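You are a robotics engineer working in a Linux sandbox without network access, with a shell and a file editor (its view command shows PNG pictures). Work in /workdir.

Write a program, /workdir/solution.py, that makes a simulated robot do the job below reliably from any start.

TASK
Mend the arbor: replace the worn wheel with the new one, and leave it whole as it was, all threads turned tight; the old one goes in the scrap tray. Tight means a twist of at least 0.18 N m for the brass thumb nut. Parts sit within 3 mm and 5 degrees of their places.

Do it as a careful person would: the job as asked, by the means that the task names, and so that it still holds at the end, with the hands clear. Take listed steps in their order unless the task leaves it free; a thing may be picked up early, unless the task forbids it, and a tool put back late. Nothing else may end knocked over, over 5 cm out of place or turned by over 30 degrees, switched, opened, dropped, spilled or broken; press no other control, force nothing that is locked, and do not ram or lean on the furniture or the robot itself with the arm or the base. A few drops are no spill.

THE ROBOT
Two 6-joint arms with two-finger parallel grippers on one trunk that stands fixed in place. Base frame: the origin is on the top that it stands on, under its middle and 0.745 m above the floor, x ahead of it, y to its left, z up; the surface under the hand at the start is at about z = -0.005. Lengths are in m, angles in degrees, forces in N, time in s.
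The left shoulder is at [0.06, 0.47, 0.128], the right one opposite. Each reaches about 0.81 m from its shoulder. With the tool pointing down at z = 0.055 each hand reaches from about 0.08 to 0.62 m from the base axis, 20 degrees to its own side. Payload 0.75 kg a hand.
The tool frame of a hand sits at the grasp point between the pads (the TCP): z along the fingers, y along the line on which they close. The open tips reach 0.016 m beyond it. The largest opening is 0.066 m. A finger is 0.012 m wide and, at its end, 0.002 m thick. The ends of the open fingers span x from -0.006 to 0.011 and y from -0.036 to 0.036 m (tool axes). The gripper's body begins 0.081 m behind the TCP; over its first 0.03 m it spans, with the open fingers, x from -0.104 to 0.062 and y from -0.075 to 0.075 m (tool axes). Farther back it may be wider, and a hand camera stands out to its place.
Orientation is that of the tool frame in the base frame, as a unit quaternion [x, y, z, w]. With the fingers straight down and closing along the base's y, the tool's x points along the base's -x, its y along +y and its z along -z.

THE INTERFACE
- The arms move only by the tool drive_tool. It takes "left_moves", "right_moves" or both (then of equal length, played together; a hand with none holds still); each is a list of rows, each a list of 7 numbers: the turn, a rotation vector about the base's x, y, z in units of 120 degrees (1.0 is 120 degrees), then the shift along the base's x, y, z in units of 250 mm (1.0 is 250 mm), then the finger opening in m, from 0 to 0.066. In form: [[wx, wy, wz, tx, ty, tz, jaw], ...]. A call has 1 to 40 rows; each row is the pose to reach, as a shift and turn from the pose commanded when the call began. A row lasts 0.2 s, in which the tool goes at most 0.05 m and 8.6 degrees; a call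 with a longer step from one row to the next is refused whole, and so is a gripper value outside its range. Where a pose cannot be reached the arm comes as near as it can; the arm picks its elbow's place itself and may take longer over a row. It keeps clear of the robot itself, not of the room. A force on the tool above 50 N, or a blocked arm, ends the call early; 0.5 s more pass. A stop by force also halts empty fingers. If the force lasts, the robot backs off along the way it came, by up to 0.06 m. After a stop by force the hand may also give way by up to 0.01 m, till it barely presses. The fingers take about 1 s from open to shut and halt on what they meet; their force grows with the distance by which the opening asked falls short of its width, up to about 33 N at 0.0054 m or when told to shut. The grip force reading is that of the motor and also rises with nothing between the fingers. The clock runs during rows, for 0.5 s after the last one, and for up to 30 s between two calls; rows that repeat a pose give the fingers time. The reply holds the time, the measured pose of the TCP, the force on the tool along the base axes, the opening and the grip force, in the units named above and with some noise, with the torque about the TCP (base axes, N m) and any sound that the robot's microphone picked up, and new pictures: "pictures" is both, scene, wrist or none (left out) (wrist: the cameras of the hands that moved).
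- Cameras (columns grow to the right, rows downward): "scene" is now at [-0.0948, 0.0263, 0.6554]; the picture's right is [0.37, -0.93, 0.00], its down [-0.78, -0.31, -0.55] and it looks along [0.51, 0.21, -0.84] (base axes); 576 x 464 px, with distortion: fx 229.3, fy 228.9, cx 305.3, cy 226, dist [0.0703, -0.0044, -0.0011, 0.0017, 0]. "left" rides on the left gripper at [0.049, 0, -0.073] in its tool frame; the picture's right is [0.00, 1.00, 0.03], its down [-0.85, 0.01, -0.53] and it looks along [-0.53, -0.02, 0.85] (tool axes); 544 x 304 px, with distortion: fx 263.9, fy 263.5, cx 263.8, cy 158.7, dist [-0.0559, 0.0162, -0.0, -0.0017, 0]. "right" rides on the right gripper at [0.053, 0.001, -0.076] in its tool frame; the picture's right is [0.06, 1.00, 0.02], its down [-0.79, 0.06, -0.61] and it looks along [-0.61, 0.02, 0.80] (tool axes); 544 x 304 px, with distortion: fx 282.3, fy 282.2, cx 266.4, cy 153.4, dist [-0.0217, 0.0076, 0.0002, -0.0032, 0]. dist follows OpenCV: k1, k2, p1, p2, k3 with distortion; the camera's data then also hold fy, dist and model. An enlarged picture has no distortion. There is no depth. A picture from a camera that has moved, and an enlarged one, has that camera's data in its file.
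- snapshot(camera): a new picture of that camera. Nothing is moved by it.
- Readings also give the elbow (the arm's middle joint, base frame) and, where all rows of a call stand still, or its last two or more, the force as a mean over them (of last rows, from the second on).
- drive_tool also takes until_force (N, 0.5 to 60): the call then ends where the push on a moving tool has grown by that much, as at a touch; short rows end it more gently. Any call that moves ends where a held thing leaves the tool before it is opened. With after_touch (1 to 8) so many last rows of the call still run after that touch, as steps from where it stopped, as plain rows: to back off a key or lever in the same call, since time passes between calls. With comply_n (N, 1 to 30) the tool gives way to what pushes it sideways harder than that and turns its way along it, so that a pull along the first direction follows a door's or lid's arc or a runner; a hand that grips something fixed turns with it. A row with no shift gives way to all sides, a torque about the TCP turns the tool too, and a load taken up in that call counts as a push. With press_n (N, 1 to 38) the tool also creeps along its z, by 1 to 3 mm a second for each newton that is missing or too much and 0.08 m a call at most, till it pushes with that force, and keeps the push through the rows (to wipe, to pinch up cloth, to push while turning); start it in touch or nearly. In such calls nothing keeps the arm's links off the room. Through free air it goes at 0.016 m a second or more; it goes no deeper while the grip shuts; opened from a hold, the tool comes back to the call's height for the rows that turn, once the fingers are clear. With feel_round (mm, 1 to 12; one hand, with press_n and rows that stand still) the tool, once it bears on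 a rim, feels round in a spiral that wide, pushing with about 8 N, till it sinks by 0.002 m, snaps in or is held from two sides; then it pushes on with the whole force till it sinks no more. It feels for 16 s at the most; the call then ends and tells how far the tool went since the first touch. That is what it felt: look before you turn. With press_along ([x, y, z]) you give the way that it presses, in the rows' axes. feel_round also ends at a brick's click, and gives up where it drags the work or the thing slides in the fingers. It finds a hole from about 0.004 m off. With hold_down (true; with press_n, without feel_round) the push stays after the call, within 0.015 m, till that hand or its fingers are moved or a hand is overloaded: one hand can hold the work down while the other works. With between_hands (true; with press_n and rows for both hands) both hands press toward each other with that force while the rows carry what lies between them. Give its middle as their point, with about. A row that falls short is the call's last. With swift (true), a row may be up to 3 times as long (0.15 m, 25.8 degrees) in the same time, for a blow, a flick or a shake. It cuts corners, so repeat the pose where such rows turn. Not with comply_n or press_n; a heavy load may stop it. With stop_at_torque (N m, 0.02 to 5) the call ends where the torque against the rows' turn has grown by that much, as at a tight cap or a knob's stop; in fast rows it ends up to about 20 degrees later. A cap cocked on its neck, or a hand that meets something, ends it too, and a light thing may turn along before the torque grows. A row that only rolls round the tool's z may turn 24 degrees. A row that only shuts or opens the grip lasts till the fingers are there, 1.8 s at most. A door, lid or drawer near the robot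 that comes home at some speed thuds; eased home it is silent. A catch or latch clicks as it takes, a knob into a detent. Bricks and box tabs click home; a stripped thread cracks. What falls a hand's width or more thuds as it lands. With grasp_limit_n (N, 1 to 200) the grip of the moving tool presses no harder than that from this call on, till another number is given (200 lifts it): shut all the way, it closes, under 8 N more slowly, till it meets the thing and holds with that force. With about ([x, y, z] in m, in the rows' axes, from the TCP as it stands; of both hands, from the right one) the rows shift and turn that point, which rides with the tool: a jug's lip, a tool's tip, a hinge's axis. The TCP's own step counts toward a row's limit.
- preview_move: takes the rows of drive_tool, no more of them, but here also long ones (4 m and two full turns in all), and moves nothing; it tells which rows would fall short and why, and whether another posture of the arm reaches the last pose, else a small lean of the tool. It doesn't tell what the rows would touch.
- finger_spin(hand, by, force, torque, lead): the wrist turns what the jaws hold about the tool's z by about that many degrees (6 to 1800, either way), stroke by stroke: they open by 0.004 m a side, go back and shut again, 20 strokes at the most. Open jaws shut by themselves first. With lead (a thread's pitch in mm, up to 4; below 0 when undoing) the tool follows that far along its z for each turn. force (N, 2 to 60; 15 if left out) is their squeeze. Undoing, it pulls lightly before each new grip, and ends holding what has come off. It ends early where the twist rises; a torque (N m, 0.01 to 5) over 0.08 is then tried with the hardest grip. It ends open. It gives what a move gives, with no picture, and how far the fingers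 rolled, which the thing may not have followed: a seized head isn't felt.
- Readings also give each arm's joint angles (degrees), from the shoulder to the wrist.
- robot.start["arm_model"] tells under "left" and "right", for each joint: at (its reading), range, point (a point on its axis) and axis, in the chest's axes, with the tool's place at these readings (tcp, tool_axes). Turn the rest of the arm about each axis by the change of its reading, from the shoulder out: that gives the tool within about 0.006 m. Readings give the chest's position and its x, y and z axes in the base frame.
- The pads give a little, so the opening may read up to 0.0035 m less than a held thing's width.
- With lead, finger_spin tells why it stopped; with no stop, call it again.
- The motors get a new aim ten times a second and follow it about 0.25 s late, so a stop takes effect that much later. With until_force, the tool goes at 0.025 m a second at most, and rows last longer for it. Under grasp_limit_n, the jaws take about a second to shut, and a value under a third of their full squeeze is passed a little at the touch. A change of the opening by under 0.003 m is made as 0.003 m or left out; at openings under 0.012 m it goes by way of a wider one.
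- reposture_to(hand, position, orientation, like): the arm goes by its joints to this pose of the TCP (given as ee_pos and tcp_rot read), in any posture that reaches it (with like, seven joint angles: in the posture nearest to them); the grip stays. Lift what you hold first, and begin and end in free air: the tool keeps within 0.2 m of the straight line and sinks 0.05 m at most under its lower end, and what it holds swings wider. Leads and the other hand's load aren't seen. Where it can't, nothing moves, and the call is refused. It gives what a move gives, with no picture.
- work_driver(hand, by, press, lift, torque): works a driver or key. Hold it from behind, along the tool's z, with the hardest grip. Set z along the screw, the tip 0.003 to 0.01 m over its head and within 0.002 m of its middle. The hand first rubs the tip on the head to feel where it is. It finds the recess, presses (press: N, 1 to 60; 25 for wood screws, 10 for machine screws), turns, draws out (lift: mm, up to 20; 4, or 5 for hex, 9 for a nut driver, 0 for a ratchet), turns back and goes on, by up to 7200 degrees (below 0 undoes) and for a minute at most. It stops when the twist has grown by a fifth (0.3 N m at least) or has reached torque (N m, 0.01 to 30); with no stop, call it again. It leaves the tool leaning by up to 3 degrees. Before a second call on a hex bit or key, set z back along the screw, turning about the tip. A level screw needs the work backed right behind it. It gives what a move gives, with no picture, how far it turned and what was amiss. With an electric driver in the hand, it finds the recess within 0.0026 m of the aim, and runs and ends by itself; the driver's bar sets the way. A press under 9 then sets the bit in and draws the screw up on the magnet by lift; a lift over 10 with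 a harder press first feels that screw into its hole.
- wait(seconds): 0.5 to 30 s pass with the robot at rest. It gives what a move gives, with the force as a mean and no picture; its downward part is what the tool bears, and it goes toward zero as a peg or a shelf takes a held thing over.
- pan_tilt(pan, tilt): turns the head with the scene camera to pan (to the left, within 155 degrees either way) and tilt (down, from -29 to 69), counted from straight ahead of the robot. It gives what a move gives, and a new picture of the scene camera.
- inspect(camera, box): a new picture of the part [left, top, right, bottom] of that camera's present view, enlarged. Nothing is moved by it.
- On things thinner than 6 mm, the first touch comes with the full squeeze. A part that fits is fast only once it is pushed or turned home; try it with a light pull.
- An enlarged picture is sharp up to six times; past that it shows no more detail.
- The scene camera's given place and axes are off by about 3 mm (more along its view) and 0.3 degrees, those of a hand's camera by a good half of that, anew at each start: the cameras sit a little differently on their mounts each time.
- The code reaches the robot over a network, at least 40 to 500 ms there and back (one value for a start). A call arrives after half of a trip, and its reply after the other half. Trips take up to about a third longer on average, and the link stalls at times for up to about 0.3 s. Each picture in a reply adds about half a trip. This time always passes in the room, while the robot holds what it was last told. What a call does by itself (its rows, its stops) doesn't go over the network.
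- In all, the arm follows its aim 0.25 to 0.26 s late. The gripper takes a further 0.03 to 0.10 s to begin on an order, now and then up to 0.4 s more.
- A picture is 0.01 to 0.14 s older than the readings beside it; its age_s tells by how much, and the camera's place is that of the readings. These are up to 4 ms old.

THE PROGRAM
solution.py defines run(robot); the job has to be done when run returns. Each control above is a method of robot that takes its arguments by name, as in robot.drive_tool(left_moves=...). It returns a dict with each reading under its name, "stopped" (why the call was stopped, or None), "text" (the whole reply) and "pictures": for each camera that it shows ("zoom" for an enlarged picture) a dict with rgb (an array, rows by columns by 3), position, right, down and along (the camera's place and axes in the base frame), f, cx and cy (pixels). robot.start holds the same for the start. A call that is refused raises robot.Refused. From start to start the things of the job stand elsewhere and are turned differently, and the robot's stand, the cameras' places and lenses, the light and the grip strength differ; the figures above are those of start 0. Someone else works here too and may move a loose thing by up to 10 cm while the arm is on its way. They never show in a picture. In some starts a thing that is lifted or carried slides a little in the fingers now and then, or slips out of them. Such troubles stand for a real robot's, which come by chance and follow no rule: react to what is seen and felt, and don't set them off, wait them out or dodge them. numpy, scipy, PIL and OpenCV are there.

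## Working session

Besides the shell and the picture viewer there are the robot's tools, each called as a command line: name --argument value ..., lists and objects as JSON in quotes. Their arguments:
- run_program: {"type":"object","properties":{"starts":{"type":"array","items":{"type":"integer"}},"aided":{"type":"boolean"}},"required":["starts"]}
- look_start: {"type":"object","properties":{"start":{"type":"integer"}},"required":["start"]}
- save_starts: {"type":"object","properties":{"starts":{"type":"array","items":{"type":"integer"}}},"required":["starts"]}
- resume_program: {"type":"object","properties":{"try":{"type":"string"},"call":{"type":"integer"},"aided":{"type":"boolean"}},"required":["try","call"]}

Start 0 reads:
clock: 0.0
left_ee_pos: [0.3061, 0.4236, 0.2863]
left_tcp_rot: [0.0, 1.0, 0.003, -0.009]
left_contact_force: [-0.3, 0.1, 0.0]
left_torque: [0.02, 0.02, 0.01]
left_width: 0.0659
left_grasp_force: 0.0
left_joint angles: [10.7, -18.9, 0.0, 98.4, -0.1, 101.6, 10.7]
left_elbow: [0.02, 0.478, 0.431]
right_ee_pos: [0.3002, -0.4699, 0.3242]
right_tcp_rot: [-0.003, 1.0, 0.001, -0.008]
right_contact_force: [-0.8, -0.1, -1.2]
right_torque: [-0.01, -0.01, -0.01]
right_width: 0.0659
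right_grasp_force: 0.1
right_joint angles: [0.0, -19.1, 0.0, 91.1, 0.0, 108.9, -0.3]
right_elbow: [0.018, -0.4699, 0.4311]
chest position: [-0.0001, -0.0, 0.1281]
chest axes: [[1.0, 0.0, 0.0], [0.0, 1.0, 0.0], [0.0, 0.0, 1.0]]
head pan, tilt: [22.0, 56.7]
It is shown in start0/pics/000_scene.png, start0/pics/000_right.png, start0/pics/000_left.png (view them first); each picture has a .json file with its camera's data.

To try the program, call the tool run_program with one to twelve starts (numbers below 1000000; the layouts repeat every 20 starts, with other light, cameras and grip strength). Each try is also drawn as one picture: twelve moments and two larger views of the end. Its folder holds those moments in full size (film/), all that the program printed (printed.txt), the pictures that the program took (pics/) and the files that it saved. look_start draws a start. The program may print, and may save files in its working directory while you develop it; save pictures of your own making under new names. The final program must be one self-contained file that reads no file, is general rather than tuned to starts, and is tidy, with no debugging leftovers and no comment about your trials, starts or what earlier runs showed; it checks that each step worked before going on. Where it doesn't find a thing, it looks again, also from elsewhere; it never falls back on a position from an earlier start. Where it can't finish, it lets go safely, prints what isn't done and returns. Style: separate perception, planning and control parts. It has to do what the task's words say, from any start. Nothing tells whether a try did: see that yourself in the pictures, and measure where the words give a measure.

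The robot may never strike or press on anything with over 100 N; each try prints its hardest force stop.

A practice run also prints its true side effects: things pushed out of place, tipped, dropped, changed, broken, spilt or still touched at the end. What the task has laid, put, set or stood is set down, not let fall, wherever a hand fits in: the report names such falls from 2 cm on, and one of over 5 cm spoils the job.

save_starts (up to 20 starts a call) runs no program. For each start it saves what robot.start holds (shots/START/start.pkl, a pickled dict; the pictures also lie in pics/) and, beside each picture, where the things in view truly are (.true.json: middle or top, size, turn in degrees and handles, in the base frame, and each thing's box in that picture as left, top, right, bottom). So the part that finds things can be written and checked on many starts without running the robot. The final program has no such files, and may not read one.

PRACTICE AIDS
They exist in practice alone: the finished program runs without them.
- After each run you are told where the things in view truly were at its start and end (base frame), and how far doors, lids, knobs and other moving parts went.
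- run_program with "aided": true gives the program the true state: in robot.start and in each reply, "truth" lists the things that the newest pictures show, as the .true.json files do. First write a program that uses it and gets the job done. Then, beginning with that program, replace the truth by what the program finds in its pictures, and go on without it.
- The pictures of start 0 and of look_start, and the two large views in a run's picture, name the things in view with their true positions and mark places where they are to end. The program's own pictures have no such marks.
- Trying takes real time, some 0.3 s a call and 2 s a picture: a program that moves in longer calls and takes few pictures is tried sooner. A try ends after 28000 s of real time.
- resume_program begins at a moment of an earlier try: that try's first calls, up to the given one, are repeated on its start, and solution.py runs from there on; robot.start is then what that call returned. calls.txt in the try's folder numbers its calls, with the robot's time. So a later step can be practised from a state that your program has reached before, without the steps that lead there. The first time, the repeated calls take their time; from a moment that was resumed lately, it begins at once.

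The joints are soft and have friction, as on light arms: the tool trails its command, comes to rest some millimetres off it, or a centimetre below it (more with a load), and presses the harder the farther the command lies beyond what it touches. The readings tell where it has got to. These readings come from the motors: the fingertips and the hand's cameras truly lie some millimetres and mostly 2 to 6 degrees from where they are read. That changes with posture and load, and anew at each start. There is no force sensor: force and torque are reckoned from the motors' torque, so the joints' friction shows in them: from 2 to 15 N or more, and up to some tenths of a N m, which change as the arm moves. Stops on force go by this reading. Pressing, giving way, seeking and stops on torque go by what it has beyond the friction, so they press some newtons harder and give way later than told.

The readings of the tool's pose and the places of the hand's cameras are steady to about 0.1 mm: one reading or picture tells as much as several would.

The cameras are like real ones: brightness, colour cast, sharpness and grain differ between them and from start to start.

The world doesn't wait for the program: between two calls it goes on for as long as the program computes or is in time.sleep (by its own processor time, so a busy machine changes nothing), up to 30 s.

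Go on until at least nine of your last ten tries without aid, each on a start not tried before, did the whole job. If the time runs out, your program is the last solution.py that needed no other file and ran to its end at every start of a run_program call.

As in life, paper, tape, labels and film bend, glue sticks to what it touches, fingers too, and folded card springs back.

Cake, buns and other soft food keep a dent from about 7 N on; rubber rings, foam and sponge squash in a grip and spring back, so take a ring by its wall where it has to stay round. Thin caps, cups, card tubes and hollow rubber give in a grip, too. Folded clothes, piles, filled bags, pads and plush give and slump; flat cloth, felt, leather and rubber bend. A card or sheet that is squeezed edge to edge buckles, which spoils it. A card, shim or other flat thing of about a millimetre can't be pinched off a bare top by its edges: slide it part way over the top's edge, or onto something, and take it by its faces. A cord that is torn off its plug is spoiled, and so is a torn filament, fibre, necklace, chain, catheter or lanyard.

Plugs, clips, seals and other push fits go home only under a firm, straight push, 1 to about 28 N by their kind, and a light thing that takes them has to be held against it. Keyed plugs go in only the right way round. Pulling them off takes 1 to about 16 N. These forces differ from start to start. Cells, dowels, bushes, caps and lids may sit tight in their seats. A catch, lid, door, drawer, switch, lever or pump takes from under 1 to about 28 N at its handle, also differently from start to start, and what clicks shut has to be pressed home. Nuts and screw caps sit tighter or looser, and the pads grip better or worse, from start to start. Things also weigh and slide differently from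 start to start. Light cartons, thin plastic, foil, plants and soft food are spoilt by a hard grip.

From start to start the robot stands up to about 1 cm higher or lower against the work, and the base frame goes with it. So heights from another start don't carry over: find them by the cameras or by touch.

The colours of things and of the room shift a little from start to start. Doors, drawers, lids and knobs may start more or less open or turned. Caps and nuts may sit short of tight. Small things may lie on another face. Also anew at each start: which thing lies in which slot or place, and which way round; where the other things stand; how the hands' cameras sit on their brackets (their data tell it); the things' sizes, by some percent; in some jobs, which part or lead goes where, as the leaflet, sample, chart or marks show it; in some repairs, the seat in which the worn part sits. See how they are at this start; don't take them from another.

```bash
cd /workdir && ls -laR . | head -50 && cat start0/pics/*.json
```

```text
.:
total 16
drwxr-xr-x  4 agent agent 4096 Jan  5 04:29 .
drwxr-xr-x 22 root  root  4096 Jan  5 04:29 ..
drwxr-xr-x  2 agent agent 4096 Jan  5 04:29 pics
drwxr-xr-x  3 agent agent 4096 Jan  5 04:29 start0

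./pics:
total 8
drwxr-xr-x 2 agent agent 4096 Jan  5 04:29 .
drwxr-xr-x 4 agent agent 4096 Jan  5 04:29 ..

./start0:
total 12
drwxr-xr-x 3 agent agent 4096 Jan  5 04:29 .
drwxr-xr-x 4 agent agent 4096 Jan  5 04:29 ..
drwxr-xr-x 2 agent agent 4096 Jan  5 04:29 pics

./start0/pics:
total 920
drwxr-xr-x 2 agent agent   4096 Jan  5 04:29 .
drwxr-xr-x 3 agent agent   4096 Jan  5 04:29 ..
-rw-r--r-- 1 agent agent    276 Jan  1  1970 000_left.json
-rw-r--r-- 1 agent agent 226629 Jan  1  1970 000_left.png
-rw-r--r-- 1 agent agent    279 Jan  1  1970 000_right.json
-rw-r--r-- 1 agent agent 258450 Jan  1  1970 000_right.png
-rw-r--r-- 1 agent agent    278 Jan  1  1970 000_scene.json
-rw-r--r-- 1 agent agent 426066 Jan  1  1970 000_scene.png
{"position": [0.257, 0.4247, 0.3604], "right": [-0.0002, 0.9998, -0.0203], "down": [0.8581, 0.0105, 0.5133], "along": [0.5135, -0.0173, -0.8579], "f": 263.9, "cx": 263.8, "cy": 158.7, "fy": 263.5, "dist": [-0.0559, 0.0162, -0.0, -0.0017, 0], "model": "radial", "age_s": 0.019}{"position": [0.2476, -0.4695, 0.4019], "right": [-0.0625, 0.9979, -0.0157], "down": [0.8025, 0.0596, 0.5937], "along": [0.5934, 0.0245, -0.8045], "f": 282.3, "cx": 266.4, "cy": 153.4, "fy": 282.2, "dist": [-0.0217, 0.0076, 0.0002, -0.0032, 0], "model": "radial", "age_s": 0.025}{"position": [-0.0948, 0.0263, 0.6554], "right": [0.3746, -0.9272, 0.0], "down": [-0.7753, -0.3132, -0.5484], "along": [0.5085, 0.2054, -0.8362], "f": 229.3, "cx": 305.3, "cy": 226.0, "fy": 228.9, "dist": [0.0703, -0.0044, -0.0011, 0.0017, 0], "model": "radial", "age_s": 0.023}
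```

View /workdir/start0/pics/000_scene.png

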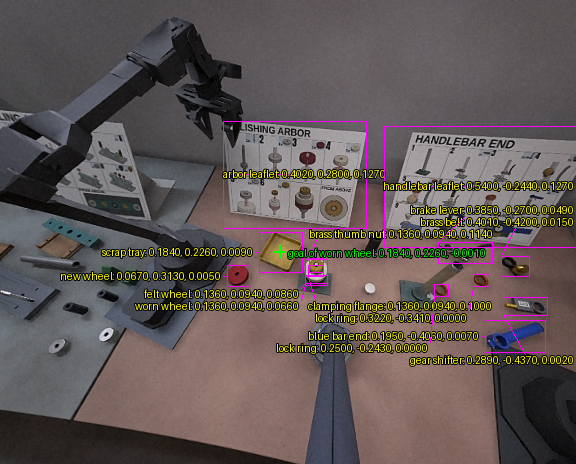

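View /workdir/start0/pics/000_right.png

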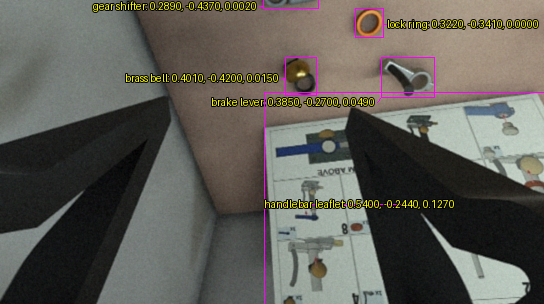

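View /workdir/start0/pics/000_left.png

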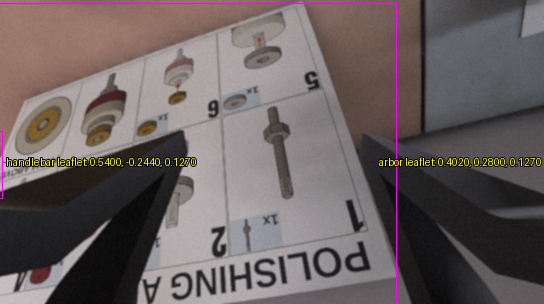

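save_starts --starts '[0,1,2,3,4,5,6,7,8,9,10,11,12,13,14,15,16,17,18,19]'

```text
shots/0: start.pkl, pics/000_scene.true.json, pics/000_right.true.json, pics/000_left.true.json
shots/1: start.pkl, pics/000_scene.true.json, pics/000_right.true.json, pics/000_left.true.json
shots/2: start.pkl, pics/000_scene.true.json, pics/000_right.true.json, pics/000_left.true.json
shots/3: start.pkl, pics/000_scene.true.json, pics/000_right.true.json, pics/000_left.true.json
shots/4: start.pkl, pics/000_scene.true.json, pics/000_right.true.json, pics/000_left.true.json
shots/5: start.pkl, pics/000_scene.true.json, pics/000_right.true.json, pics/000_left.true.json
shots/6: start.pkl, pics/000_scene.true.json, pics/000_right.true.json, pics/000_left.true.json
shots/7: start.pkl, pics/000_scene.true.json, pics/000_right.true.json, pics/000_left.true.json
shots/8: start.pkl, pics/000_scene.true.json, pics/000_right.true.json, pics/000_left.true.json
shots/9: start.pkl, pics/000_scene.true.json, pics/000_right.true.json, pics/000_left.true.json
shots/10: start.pkl, pics/000_scene.true.json, pics/000_right.true.json, pics/000_left.true.json
shots/11: start.pkl, pics/000_scene.true.json, pics/000_right.true.json, pics/000_left.true.json
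shots/12: start.pkl, pics/000_scene.true.json, pics/000_right.true.json, pics/000_left.true.json
shots/13: start.pkl, pics/000_scene.true.json, pics/000_right.true.json, pics/000_left.true.json
shots/14: start.pkl, pics/000_scene.true.json, pics/000_right.true.json, pics/000_left.true.json
shots/15: start.pkl, pics/000_scene.true.json, pics/000_right.true.json, pics/000_left.true.json
shots/16: start.pkl, pics/000_scene.true.json, pics/000_right.true.json, pics/000_left.true.json
shots/17: start.pkl, pics/000_scene.true.json, pics/000_right.true.json, pics/000_left.true.json
shots/18: start.pkl, pics/000_scene.true.json, pics/000_right.true.json, pics/000_left.true.json
shots/19: start.pkl, pics/000_scene.true.json, pics/000_right.true.json, pics/000_left.true.json
```

look_start --start 1

```text
clock: 0.0
left_ee_pos: [0.2889, 0.3803, 0.3605]
left_tcp_rot: [0.0, 1.0, 0.004, -0.009]
left_contact_force: [0.3, -0.5, 1.0]
left_torque: [0.02, -0.03, -0.01]
left_width: 0.0659
left_grasp_force: 0.1
left_joint angles: [21.4, -15.3, 0.0, 80.3, 0.0, 116.2, 21.3]
left_elbow: [0.0399, 0.478, 0.433]
right_ee_pos: [0.3001, -0.4694, 0.3238]
right_tcp_rot: [-0.004, 1.0, 0.0, -0.009]
right_contact_force: [-0.1, -0.4, 0.0]
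right_torque: [0.0, 0.02, 0.01]
right_width: 0.0659
right_grasp_force: 0.0
right_joint angles: [0.2, -19.1, 0.0, 91.1, 0.0, 109.0, -0.3]
right_elbow: [0.0179, -0.47, 0.4309]
chest position: [-0.0001, 0.0001, 0.128]
chest axes: [[1.0, 0.0, 0.0], [0.0, 1.0, 0.0], [0.0, 0.0, 1.0]]
head pan, tilt: [19.8, 59.3]
pictures: runs/002_start1/pics/000_scene.png, runs/002_start1/pics/000_right.png, runs/002_start1/pics/000_left.png
```

```bash
cd /workdir && ls shots/0 shots/0/pics && cat shots/0/pics/000_scene.true.json && python3 -c "
import pickle
d=pickle.load(open('shots/0/start.pkl','rb'))
for k,v in d.items():
    if k=='pictures':
        for c,p in v.items(): print(c,{a:(b if a!='rgb' else b.shape) for a,b in p.items()})
    else: print(k,repr(v))
"; nproc; free -g; python3 -V; python3 -c "import cv2,scipy,numpy;print(cv2.__version__,scipy.__version__,numpy.__version__)"; pip list 2>/dev/null
```

```text
shots/0:
pics
start.pkl

shots/0/pics:
000_left.json
000_left.png
000_left.true.json
000_right.json
000_right.png
000_right.true.json
000_scene.json
000_scene.png
000_scene.true.json
{"time_s": 0.0, "things": [{"name": "new wheel", "centre": [0.067, 0.313, 0.005], "size": [0.06, 0.06, 0.019], "yaw": 158.0, "tilt": 0, "foot_top_z": [-0.005, 0.015], "box": [227, 265, 249, 286]}, {"name": "felt wheel", "centre": [0.136, 0.094, 0.086], "size": [0.06, 0.06, 0.019], "yaw": -77.0, "tilt": 0, "foot_top_z": [0.076, 0.095], "box": [305, 259, 327, 283]}, {"name": "clamping flange", "centre": [0.136, 0.094, 0.1], "size": [0.039, 0.039, 0.01], "yaw": -77.0, "tilt": 0, "foot_top_z": [0.095, 0.105], "box": [308, 265, 323, 276]}, {"name": "brass thumb nut", "centre": [0.136, 0.094, 0.114], "size": [0.035, 0.035, 0.017], "yaw": -77.0, "tilt": 0, "foot_top_z": [0.106, 0.123], "box": [309,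 258, 323, 272]}, {"name": "worn wheel", "centre": [0.136, 0.094, 0.066], "size": [0.06, 0.06, 0.019], "yaw": -77.0, "tilt": 0, "foot_top_z": [0.057, 0.076], "box": [305, 275, 327, 285]}, {"name": "scrap tray", "top": [0.184, 0.226, -0.001], "size": [0.097, 0.097], "yaw": 88.0}, {"name": "arbor leaflet", "centre": [0.402, 0.28, 0.127], "size": [0.418, 0.192, 0.264], "yaw": -77.0, "tilt": 0, "foot_top_z": [-0.005, 0.259], "box": [223, 121, 366, 228]}, {"name": "gear shifter", "centre": [0.289, -0.437, 0.002], "size": [0.09, 0.033, 0.014], "yaw": -77.0, "tilt": 0, "foot_top_z": [-0.005, 0.01], "box": [503, 297, 547, 315]}, {"name": "brass bell", "centre": [0.401, -0.42, 0.015], "size": [0.037, 0.057, 0.04], "yaw": -56.0, "tilt": 0, "foot_top_z": [-0.005, 0.035], "box": [501, 256, 529, 276]}, {"name": "blue bar end", "centre": [0.195, -0.406, 0.007], "size": [0.14, 0.034, 0.025], "yaw": -50.0, "tilt": 1, "foot_top_z": [-0.006, 0.02], "box": [485, 320, 545, 352]}, {"name": "lock ring", "centre": [0.322, -0.341, 0.0], "size": [0.033, 0.033, 0.01], "yaw": -80.0, "tilt": 0, "foot_top_z": [-0.005, 0.006], "box": [473, 274, 489, 286]}, {"name": "brake lever", "centre": [0.385, -0.27, 0.049], "size": [0.09, 0.032, 0.107], "yaw": -110.0, "tilt": 0, "foot_top_z": [-0.005, 0.103], "box": [438, 242, 492, 263]}, {"name": "scrap tray", "centre": [0.184, 0.226, 0.009], "size": [0.102, 0.102, 0.028], "yaw": -92.0, "tilt": 0, "foot_top_z": [-0.005, 0.023], "box": [259, 232, 302, 272]}, {"name": "lock ring", "centre": [0.25, -0.243, 0.0], "size": [0.033, 0.033, 0.01], "yaw": -68.0, "tilt": 0, "foot_top_z": [-0.005, 0.006], "box": [434, 284, 448, 296]}, {"name": "handlebar leaflet", "centre": [0.54, -0.244, 0.127], "size": [0.418, 0.192, 0.264], "yaw": -77.0, "tilt": 0, "foot_top_z": [-0.005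, 0.259], "box": [384, 126, 598, 247]}]}stopped None
text 'clock: 0.0\nleft_ee_pos: [0.3061, 0.4236, 0.2863]\nleft_tcp_rot: [0.0, 1.0, 0.003, -0.009]\nleft_contact_force: [-0.3, 0.1, 0.0]\nleft_torque: [0.02, 0.02, 0.01]\nleft_width: 0.0659\nleft_grasp_force: 0.0\nleft_joint angles: [10.7, -18.9, 0.0, 98.4, -0.1, 101.6, 10.7]\nleft_elbow: [0.02, 0.478, 0.431]\nright_ee_pos: [0.3002, -0.4699, 0.3242]\nright_tcp_rot: [-0.003, 1.0, 0.001, -0.008]\nright_contact_force: [-0.8, -0.1, -1.2]\nright_torque: [-0.01, -0.01, -0.01]\nright_width: 0.0659\nright_grasp_force: 0.1\nright_joint angles: [0.0, -19.1, 0.0, 91.1, 0.0, 108.9, -0.3]\nright_elbow: [0.018, -0.4699, 0.4311]\nchest position: [-0.0001, -0.0, 0.1281]\nchest axes: [[1.0, 0.0, 0.0], [0.0, 1.0, 0.0], [0.0, 0.0, 1.0]]\nhead pan, tilt: [22.0, 56.7]'
clock 0.0
left_ee_pos [0.3061, 0.4236, 0.2863]
left_tcp_rot [0.0, 1.0, 0.003, -0.009]
left_contact_force [-0.3, 0.1, 0.0]
left_torque [0.02, 0.02, 0.01]
left_width 0.0659
left_grasp_force 0.0
left_joint angles [10.7, -18.9, 0.0, 98.4, -0.1, 101.6, 10.7]
left_elbow [0.02, 0.478, 0.431]
right_ee_pos [0.3002, -0.4699, 0.3242]
right_tcp_rot [-0.003, 1.0, 0.001, -0.008]
right_contact_force [-0.8, -0.1, -1.2]
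right_torque [-0.01, -0.01, -0.01]
right_width 0.0659
right_grasp_force 0.1
right_joint angles [0.0, -19.1, 0.0, 91.1, 0.0, 108.9, -0.3]
right_elbow [0.018, -0.4699, 0.4311]
chest position [-0.0001, -0.0, 0.1281]
chest axes [[1.0, 0.0, 0.0], [0.0, 1.0, 0.0], [0.0, 0.0, 1.0]]
head pan, tilt [22.0, 56.7]
scene {'position': array([-0.0948,  0.0263,  0.6554]), 'right': array([ 0.3746, -0.9272,  0.    ]), 'down': array([-0.7753, -0.3132, -0.5484]), 'along': array([ 0.5085,  0.2054, -0.8362]), 'f': 229.3, 'cx': 305.3, 'cy': 226.0, 'fy': 228.9, 'dist': array([ 0.0703, -0.0044, -0.0011,  0.0017,  0.    ]), 'model': 'radial', 'age_s': 0.023, 'rgb': (464, 576, 3)}
right {'position': array([ 0.2476, -0.4695,  0.4019]), 'right': array([-0.0625,  0.9979, -0.0157]), 'down': array([0.8025, 0.0596, 0.5937]), 'along': array([ 0.5934,  0.0245, -0.8045]), 'f': 282.3, 'cx': 266.4, 'cy': 153.4, 'fy': 282.2, 'dist': array([-0.0217,  0.0076,  0.0002, -0.0032,  0.    ]), 'model': 'radial', 'age_s': 0.025, 'rgb': (304, 544, 3)}
left {'position': array([0.257 , 0.4247, 0.3604]), 'right': array([-2.000e-04,  9.998e-01, -2.030e-02]), 'down': array([0.8581, 0.0105, 0.5133]), 'along': array([ 0.5135, -0.0173, -0.8579]), 'f': 263.9, 'cx': 263.8, 'cy': 158.7, 'fy': 263.5, 'dist': array([-0.0559,  0.0162, -0.    , -0.0017,  0.    ]), 'model': 'radial', 'age_s': 0.019, 'rgb': (304, 544, 3)}
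arm_model {'left': {'at': [10.74, -18.92, 0.01, 98.37, -0.11, 101.61, 10.66], 'range': [[-175.0, 175.0], [-104.0, 70.0], [0.0, 0.0], [2.0, 178.0], [-175.0, 175.0], [-105.0, 126.0], [-175.0, 175.0]], 'point': [[0.06, 0.47, -0.048], [0.06, 0.47, 0.0], [0.06, 0.47, 0.0], [0.0198, 0.4776, 0.3031], [0.213, 0.441, 0.3398], [0.3096, 0.4227, 0.3581], [0.3077, 0.4232, 0.2533]], 'axis': [[0.0, 0.0, -1.0], [0.1863, 0.9825, 0.0], [0.0, 0.0, 0.0], [0.1863, 0.9825, 0.0], [-0.9659, 0.1832, -0.1831], [0.1859, 0.9826, 0.002], [0.0178, -0.0053, 0.9998]], 'slides': [False, False, False, False, False, False, False], 'tcp': [0.3061, 0.4237, 0.1583], 'tool_axes': [[-0.9999, 0.0001, 0.017], [0.0002, 1.0, 0.0053], [-0.017, 0.0053, -0.9998]]}, 'right': {'at': [0.0, -19.11, 0.0, 91.08, 0.05, 108.95, -0.28], 'range': [[-175.0, 175.0], [-104.0, 70.0], [0.0, 0.0], [2.0, 178.0], [-175.0, 175.0], [-105.0, 126.0], [-175.0, 175.0]], 'point': [[0.06, -0.47, -0.048], [0.06, -0.47, 0.0], [0.06, -0.47, 0.0], [0.018, -0.47, 0.303], [0.2082, -0.47, 0.3649], [0.3033, -0.47, 0.3959], [0.3016, -0.4699, 0.2911]], 'axis': [[0.0, 0.0, 1.0], [-0.0001, 1.0, 0.0], [0.0, 0.0, 0.0], [-0.0001, 1.0, 0.0], [0.9509, 0.0, 0.3095], [-0.0003, 1.0, 0.0008], [-0.016, 0.0008, -0.9999]], 'slides': [False, False, False, False, False, False, False], 'tcp': [0.3002, -0.4698, 0.1961], 'tool_axes': [[-0.9999, -0.0044, 0.0152], [-0.0044, 1.0, 0.0009], [-0.0152, 0.0008, -0.9999]]}}
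2
               total        used        free      shared  buff/cache   available
Mem:               3           0           3           0           0           3
Swap:              0           0           0
Python 3.13.15
4.12.0 1.16.1 2.3.5
```

View /workdir/runs/002_start1/pics/000_scene.png

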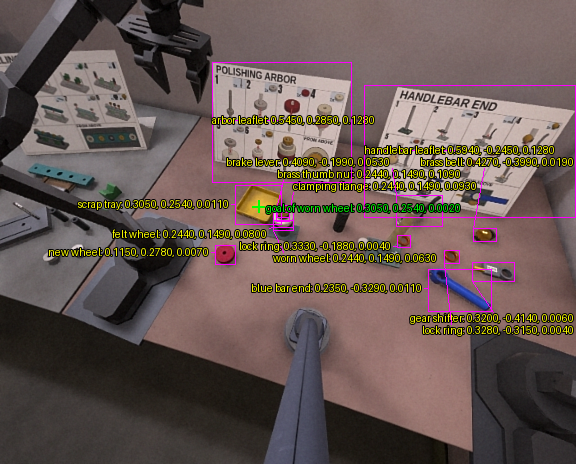

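```bash
cd /workdir && python3 -c "
import json,pickle
for s in range(20):
    t=json.load(open(f'shots/{s}/pics/000_scene.true.json'))['things']
    d=pickle.load(open(f'shots/{s}/start.pkl','rb'))
    print('---',s,d['head pan, tilt'],d['left_ee_pos'],d['right_ee_pos'], d['scene']['position'])
    for x in t:
        if x['name'] in ('new wheel','felt wheel','clamping flange','brass thumb nut','worn wheel','scrap tray','arbor leaflet') and 'centre' in x:
            print('   ',x['name'],x['centre'],x['size'],x['yaw'],x['tilt'],x['foot_top_z'])
    print('    others:',[x['name'] for x in t if x['name'] not in ('new wheel','felt wheel','clamping flange','brass thumb nut','worn wheel','scrap tray','arbor leaflet')])
"
python3 -c "
from PIL import Image
for k in range(4):
    W=Image.new('RGB',(576*3,464*2))
    for i in range(6):
        s=k*6+i
        if s<20: W.paste(Image.open(f'/workdir/shots/{s}/pics/000_scene.png'),(576*(i%3),464*(i//3)))
    W.save(f'/workdir/pics/m{k}.png')
"
```

```text
Traceback (most recent call last):
  File "<string>", line 6, in <module>
    print('---',s,d['head pan, tilt'],d['left_ee_pos'],d['right_ee_pos'], d['scene']['position'])
                                                                          ~^^^^^^^^^
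KeyError: 'scene'
```

View /workdir/pics/m0.png

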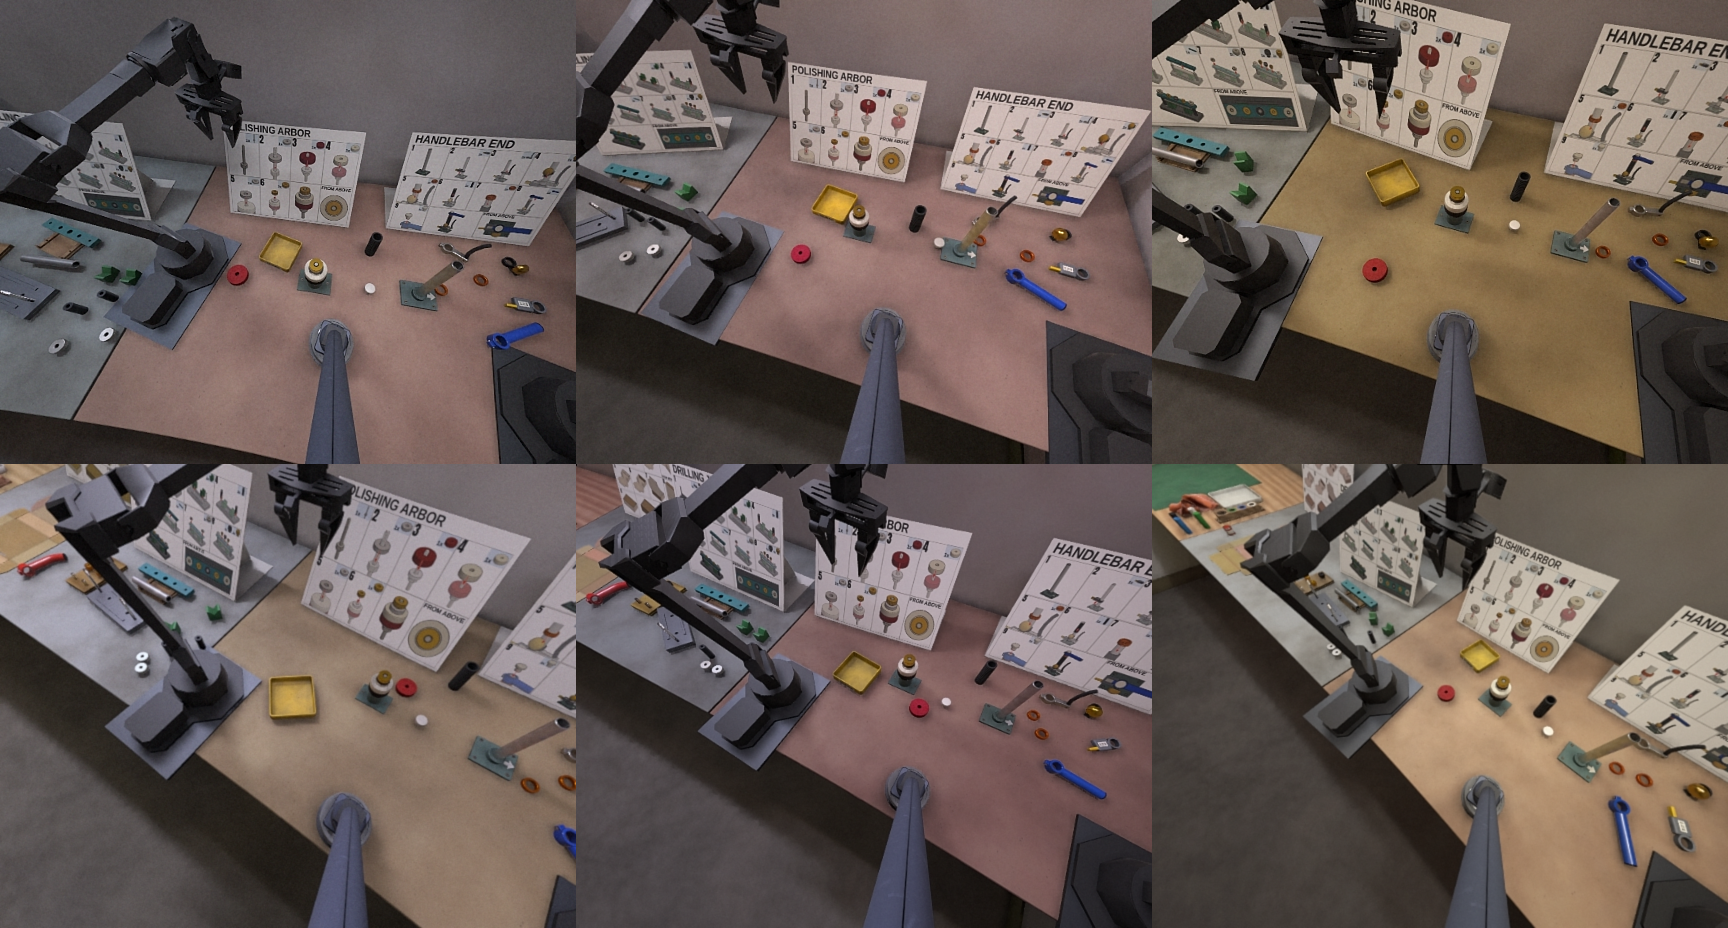

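```bash
cd /workdir && python3 -c "
import json,pickle
for s in range(20):
    t=json.load(open(f'shots/{s}/pics/000_scene.true.json'))['things']
    d=pickle.load(open(f'shots/{s}/start.pkl','rb'))
    print('---',s,d['head pan, tilt'],d['left_ee_pos'], d['pictures']['scene']['position'],d['pictures']['scene']['f'],d['pictures']['left']['f'])
    T={x['name']:x for x in t if 'centre' in x}
    print('  arbor',T['brass thumb nut']['centre'][:2],'new',T['new wheel']['centre'],T['new wheel']['size'],'tray',T['scrap tray']['centre'][:2],T['scrap tray']['size'],T['scrap tray']['yaw'],'leaf',T['arbor leaflet']['centre'][:2],T['arbor leaflet']['yaw'])
    print('  ',[(n[:5],T[n]['size'][0],T[n]['foot_top_z']) for n in ('worn wheel','felt wheel','clamping flange','brass thumb nut') if n in T])
"
```

```text
--- 0 [22.0, 56.7] [0.3061, 0.4236, 0.2863] [-0.0948  0.0263  0.6554] 229.3 263.9
  arbor [0.136, 0.094] new [0.067, 0.313, 0.005] [0.06, 0.06, 0.019] tray [0.184, 0.226] [0.102, 0.102, 0.028] -92.0 leaf [0.402, 0.28] -77.0
   [('worn ', 0.06, [0.057, 0.076]), ('felt ', 0.06, [0.076, 0.095]), ('clamp', 0.039, [0.095, 0.105]), ('brass', 0.035, [0.106, 0.123])]
--- 1 [19.8, 59.3] [0.2889, 0.3803, 0.3605] [-0.0964  0.0229  0.6525] 248.5 290.8
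  arbor [0.244, 0.149] new [0.115, 0.278, 0.007] [0.054, 0.054, 0.017] tray [0.305, 0.254] [0.111, 0.111, 0.024] -94.0 leaf [0.545, 0.285] -84.0
   [('worn ', 0.054, [0.054, 0.071]), ('felt ', 0.054, [0.071, 0.089]), ('clamp', 0.035, [0.089, 0.098]), ('brass', 0.031, [0.101, 0.116])]
--- 2 [12.4, 63.6] [0.2759, 0.2222, 0.3159] [-0.099   0.0134  0.6475] 286.1 276.5
  arbor [0.291, 0.053] new [0.108, 0.207, 0.006] [0.056, 0.056, 0.018] tray [0.362, 0.238] [0.112, 0.112, 0.026] 40.0 leaf [0.597, 0.244] -100.0
   [('worn ', 0.056, [0.054, 0.072]), ('felt ', 0.056, [0.072, 0.09]), ('clamp', 0.036, [0.09, 0.099]), ('brass', 0.032, [0.102, 0.118])]
--- 3 [36.4, 60.5] [0.3467, 0.3472, 0.3043] [-0.1067  0.0392  0.651 ] 281.8 292.7
  arbor [0.301, 0.089] new [0.375, 0.037, 0.002] [0.052, 0.052, 0.017] tray [0.172, 0.262] [0.116, 0.116, 0.025] 40.0 leaf [0.572, 0.222] -89.0
   [('worn ', 0.052, [0.046, 0.063]), ('felt ', 0.052, [0.063, 0.08]), ('clamp', 0.033, [0.08, 0.088]), ('brass', 0.03, [0.091, 0.106])]
--- 4 [30.7, 63.2] [0.271, 0.32, 0.3442] [-0.1059  0.0322  0.648 ] 234.0 285.8
  arbor [0.29, 0.155] new [0.225, 0.074, 0.002] [0.058, 0.058, 0.019] tray [0.236, 0.302] [0.116, 0.116, 0.027] -94.0 leaf [0.513, 0.376] -81.0
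   [('worn ', 0.058, [0.051, 0.07]), ('felt ', 0.058, [0.07, 0.089]), ('clamp', 0.037, [0.089, 0.098]), ('brass', 0.033, [0.1, 0.117])]
--- 5 [38.8, 61.1] [0.2667, 0.3239, 0.3576] [-0.109   0.0409  0.6503] 216.9 300.1
  arbor [0.274, 0.131] new [0.193, 0.278, 0.003] [0.06, 0.06, 0.019] tray [0.398, 0.282] [0.109, 0.109, 0.027] -104.0 leaf [0.593, 0.256] -91.0
   [('worn ', 0.06, [0.054, 0.074]), ('felt ', 0.06, [0.074, 0.093]), ('clamp', 0.039, [0.093, 0.103]), ('brass', 0.034, [0.107, 0.124])]
--- 6 [35.7, 67.0] [0.3015, 0.3465, 0.3091] [-0.1128  0.0339  0.6439] 259.3 307.8
  arbor [0.235, 0.136] new [0.156, 0.152, 0.008] [0.059, 0.059, 0.019] tray [0.296, 0.287] [0.112, 0.112, 0.028] 71.0 leaf [0.485, 0.402] -74.0
   [('worn ', 0.059, [0.059, 0.078]), ('felt ', 0.059, [0.078, 0.097]), ('clamp', 0.038, [0.097, 0.107]), ('brass', 0.034, [0.107, 0.124])]
--- 7 [39.9, 47.1] [0.2616, 0.3275, 0.3234] [-0.0989  0.051   0.668 ] 243.7 236.5
  arbor [0.291, 0.098] new [0.255, 0.212, 0.003] [0.052, 0.052, 0.017] tray [0.36, 0.295] [0.116, 0.116, 0.027] -94.0 leaf [0.574, 0.221] -79.0
   [('worn ', 0.052, [0.047, 0.064]), ('felt ', 0.052, [0.064, 0.081]), ('clamp', 0.034, [0.081, 0.089]), ('brass', 0.03, [0.092, 0.107])]
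--- 8 [29.4, 63.5] [0.3797, 0.4251, 0.2544] [-0.1056  0.0307  0.6476] 218.2 301.2
  arbor [0.203, 0.119] new [0.059, 0.289, 0.003] [0.057, 0.057, 0.018] tray [0.207, 0.261] [0.104, 0.104, 0.024] -89.0 leaf [0.492, 0.306] -88.0
   [('worn ', 0.057, [0.052, 0.071]), ('felt ', 0.057, [0.071, 0.089]), ('clamp', 0.037, [0.089, 0.098]), ('brass', 0.033, [0.099, 0.116])]
--- 9 [38.8, 53.6] [0.334, 0.4269, 0.3111] [-0.1026  0.0461  0.6594] 289.2 281.2
  arbor [0.229, 0.12] new [0.15, 0.274, 0.004] [0.058, 0.058, 0.019] tray [0.295, 0.239] [0.109, 0.109, 0.025] 90.0 leaf [0.512, 0.148] -80.0
   [('worn ', 0.058, [0.054, 0.073]), ('felt ', 0.058, [0.073, 0.091]), ('clamp', 0.037, [0.091, 0.101]), ('brass', 0.033, [0.103, 0.12])]
--- 10 [15.1, 53.3] [0.3068, 0.3657, 0.2717] [-0.0887  0.0192  0.6597] 234.5 258.9
  arbor [0.166, 0.092] new [0.092, 0.244, 0.0] [0.054, 0.054, 0.017] tray [0.295, 0.189] [0.102, 0.102, 0.026] -92.0 leaf [0.463, 0.267] -91.0
   [('worn ', 0.054, [0.046, 0.063]), ('felt ', 0.054, [0.064, 0.081]), ('clamp', 0.035, [0.081, 0.089]), ('brass', 0.031, [0.091, 0.107])]
--- 11 [21.3, 51.3] [0.3291, 0.259, 0.2757] [-0.0895  0.0275  0.6624] 230.3 316.0
  arbor [0.287, 0.015] new [0.303, 0.118, 0.002] [0.057, 0.057, 0.018] tray [0.414, 0.256] [0.111, 0.111, 0.024] 149.0 leaf [0.603, 0.165] -106.0
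   [('worn ', 0.057, [0.051, 0.069]), ('felt ', 0.057, [0.069, 0.088]), ('clamp', 0.037, [0.088, 0.097]), ('brass', 0.033, [0.098, 0.114])]
--- 12 [24.4, 48.9] [0.2975, 0.4277, 0.3424] [-0.089   0.0322  0.6656] 249.7 282.1Traceback (most recent call last):
  File "<string>", line 8, in <module>
    print('  arbor',T['brass thumb nut']['centre'][:2],'new',T['new wheel']['centre'],T['new wheel']['size'],'tray',T['scrap tray']['centre'][:2],T['scrap tray']['size'],T['scrap tray']['yaw'],'leaf',T['arbor leaflet']['centre'][:2],T['arbor leaflet']['yaw'])
                                                                                                                                                                                                        ~^^^^^^^^^^^^^^^^^
KeyError: 'arbor leaflet'
```

View /workdir/pics/m1.png

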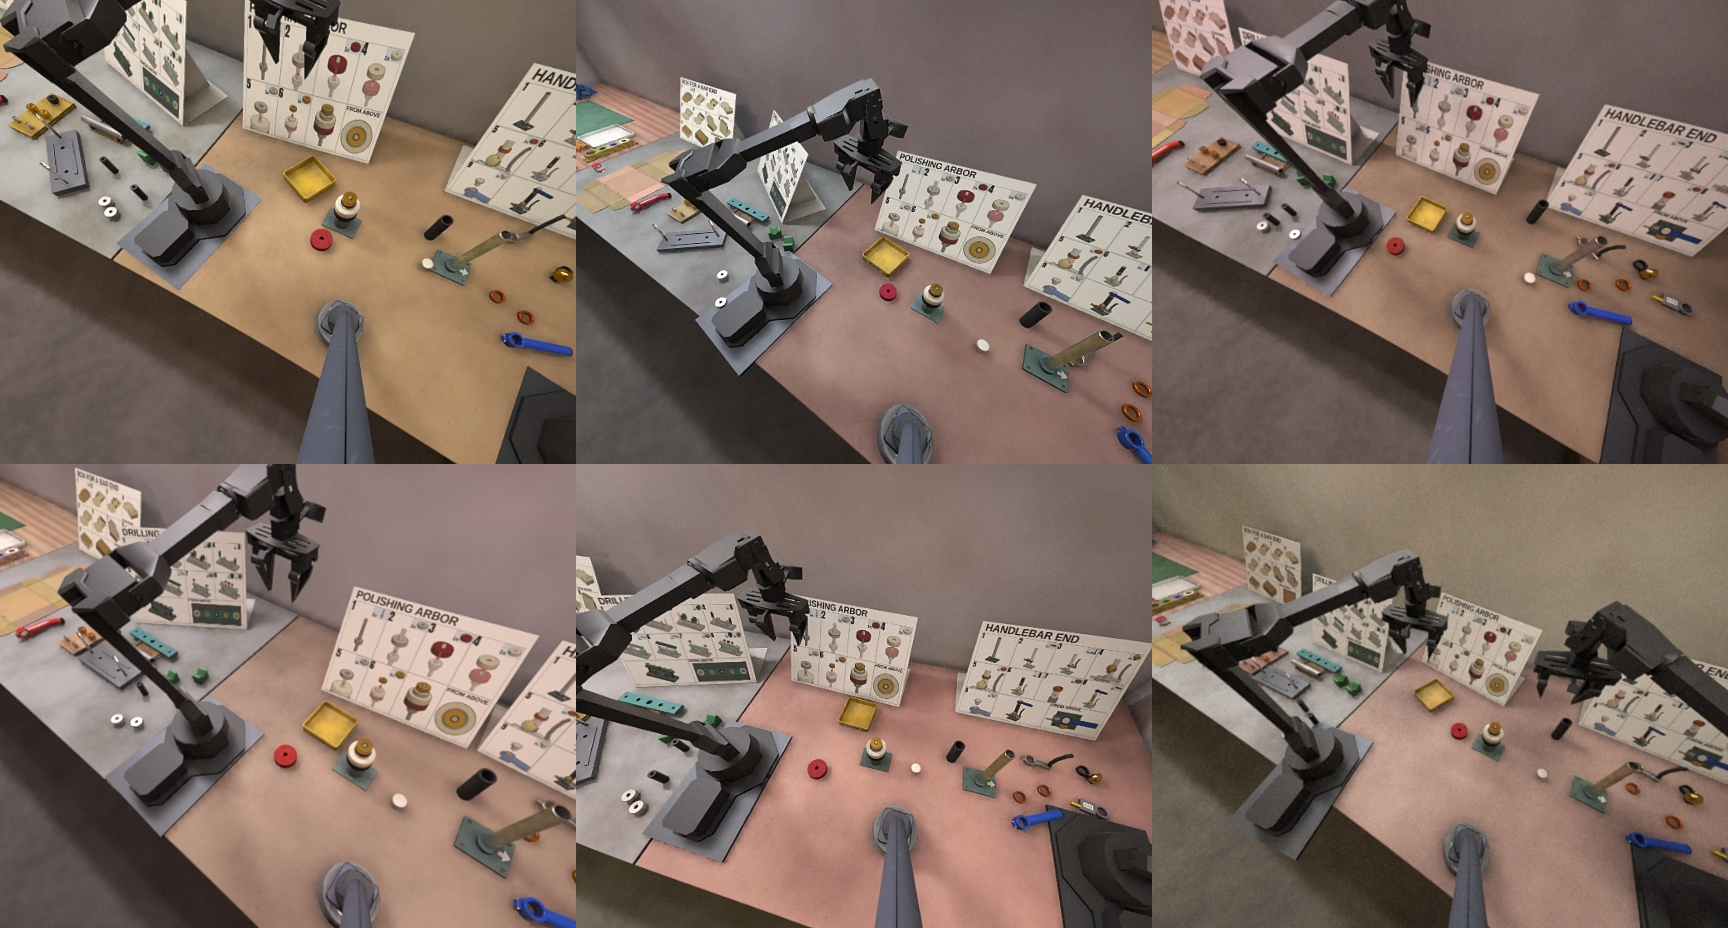

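```bash
cd /workdir && python3 -c "
import json,pickle
for s in range(11,20):
    t=json.load(open(f'shots/{s}/pics/000_scene.true.json'))['things']
    d=pickle.load(open(f'shots/{s}/start.pkl','rb'))
    print('---',s,d['head pan, tilt'],d['left_ee_pos'],d['right_ee_pos'])
    T={x['name']:x for x in t if 'centre' in x}
    print('  arbor',T['brass thumb nut']['centre'][:2],'new',T['new wheel']['centre'],T['new wheel']['size'],'tray',T['scrap tray']['centre'][:2],T['scrap tray']['size'],T['scrap tray']['yaw'])
    print('  ',[(n[:5],T[n]['size'][0],T[n]['foot_top_z']) for n in ('worn wheel','felt wheel','clamping flange','brass thumb nut') if n in T])
"
cat > solution.py <<'EOF'
import numpy as np
def proj(p, X):
    d=np.array(X)-p['position']
    z=d@p['along']; x=d@p['right']/z; y=d@p['down']/z
    return p['cx']+p['f']*x, p['cy']+p['f']*y
def run(robot):
    T={x['name']:x for x in robot.start['truth'] if 'centre' in x} if isinstance(robot.start['truth'],list) else None
    print(robot.start['truth'])
    p=robot.start['pictures']['scene']
    for n,r in (('felt wheel',40),('new wheel',40),('arbor leaflet',80),('felt wheel',20)):
        u,v=proj(p,T[n]['centre'])
        o=robot.inspect(camera='scene',box=[int(u-r),int(v-r),int(u+r),int(v+r)])
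        print(o['text'], {k:(v if k!='rgb' else v.shape) for k,v in o['pictures']['zoom'].items()})
    print([a for a in dir(robot) if not a.startswith('_')])
EOF
```

```text
--- 11 [21.3, 51.3] [0.3291, 0.259, 0.2757] [0.3354, -0.1061, 0.2504]
  arbor [0.287, 0.015] new [0.303, 0.118, 0.002] [0.057, 0.057, 0.018] tray [0.414, 0.256] [0.111, 0.111, 0.024] 149.0
   [('worn ', 0.057, [0.051, 0.069]), ('felt ', 0.057, [0.069, 0.088]), ('clamp', 0.037, [0.088, 0.097]), ('brass', 0.033, [0.098, 0.114])]
--- 12 [24.4, 48.9] [0.2975, 0.4277, 0.3424] [0.3006, -0.469, 0.3241]
  arbor [0.304, 0.125] new [0.205, 0.268, 0.007] [0.052, 0.052, 0.017] tray [0.419, 0.323] [0.109, 0.109, 0.026] -100.0
   [('worn ', 0.052, [0.052, 0.069]), ('felt ', 0.052, [0.069, 0.085]), ('clamp', 0.034, [0.085, 0.094]), ('brass', 0.03, [0.097, 0.112])]
--- 13 [46.0, 65.0] [0.3446, 0.3932, 0.2882] [0.3004, -0.4699, 0.3238]
  arbor [0.24, 0.105] new [0.11, 0.144, 0.003] [0.053, 0.053, 0.017] tray [0.229, 0.279] [0.113, 0.113, 0.026] 175.0
   [('worn ', 0.053, [0.048, 0.065]), ('felt ', 0.053, [0.065, 0.082]), ('clamp', 0.034, [0.082, 0.091]), ('brass', 0.03, [0.094, 0.109])]
--- 14 [35.7, 60.0] [0.2865, 0.306, 0.3276] [0.3002, -0.4706, 0.3241]
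  arbor [0.184, 0.124] new [0.031, 0.228, 0.0] [0.053, 0.053, 0.017] tray [0.188, 0.271] [0.111, 0.111, 0.026] -139.0
   [('worn ', 0.053, [0.046, 0.063]), ('felt ', 0.053, [0.063, 0.08]), ('clamp', 0.034, [0.08, 0.089]), ('brass', 0.031, [0.089, 0.105])]
--- 15 [10.1, 64.9] [0.2766, 0.3501, 0.3723] [0.3004, -0.4694, 0.3239]
  arbor [0.288, 0.123] new [0.164, 0.136, 0.001] [0.056, 0.056, 0.018] tray [0.28, 0.314] [0.106, 0.106, 0.026] -84.0
   [('worn ', 0.056, [0.049, 0.067]), ('felt ', 0.056, [0.067, 0.085]), ('clamp', 0.036, [0.085, 0.094]), ('brass', 0.032, [0.094, 0.11])]
--- 16 [42.5, 51.3] [0.3798, 0.4547, 0.2995] [0.3001, -0.4701, 0.3237]
  arbor [0.279, 0.147] new [0.184, 0.153, 0.009] [0.059, 0.059, 0.019] tray [0.323, 0.315] [0.119, 0.119, 0.027] -85.0
   [('worn ', 0.059, [0.059, 0.078]), ('felt ', 0.059, [0.078, 0.096]), ('clamp', 0.038, [0.096, 0.106]), ('brass', 0.033, [0.108, 0.125])]
--- 17 [36.9, 61.0] [0.27, 0.3211, 0.3579] [0.3003, -0.4689, 0.3237]
  arbor [0.272, 0.102] new [0.168, 0.16, 0.008] [0.053, 0.053, 0.017] tray [0.314, 0.283] [0.115, 0.115, 0.026] -64.0
   [('worn ', 0.053, [0.053, 0.07]), ('felt ', 0.053, [0.07, 0.087]), ('clamp', 0.034, [0.087, 0.095]), ('brass', 0.03, [0.097, 0.112])]
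--- 18 [34.1, 68.8] [0.3971, 0.3548, 0.2722] [0.3003, -0.4699, 0.3245]
  arbor [0.269, 0.073] new [0.305, 0.209, -0.001] [0.055, 0.055, 0.018] tray [0.132, 0.177] [0.109, 0.109, 0.026] 179.0
   [('worn ', 0.055, [0.047, 0.064]), ('felt ', 0.055, [0.064, 0.082]), ('clamp', 0.036, [0.082, 0.091]), ('brass', 0.032, [0.094, 0.11])]
--- 19 [24.7, 54.4] [0.3062, 0.2851, 0.3007] [0.2866, -0.021, 0.2481]
  arbor [0.307, 0.105] new [0.316, 0.203, 0.001] [0.056, 0.056, 0.018] tray [0.459, 0.128] [0.106, 0.106, 0.026] -91.0
   [('worn ', 0.056, [0.049, 0.067]), ('felt ', 0.056, [0.067, 0.085]), ('clamp', 0.036, [0.085, 0.094]), ('brass', 0.032, [0.095, 0.111])]
```

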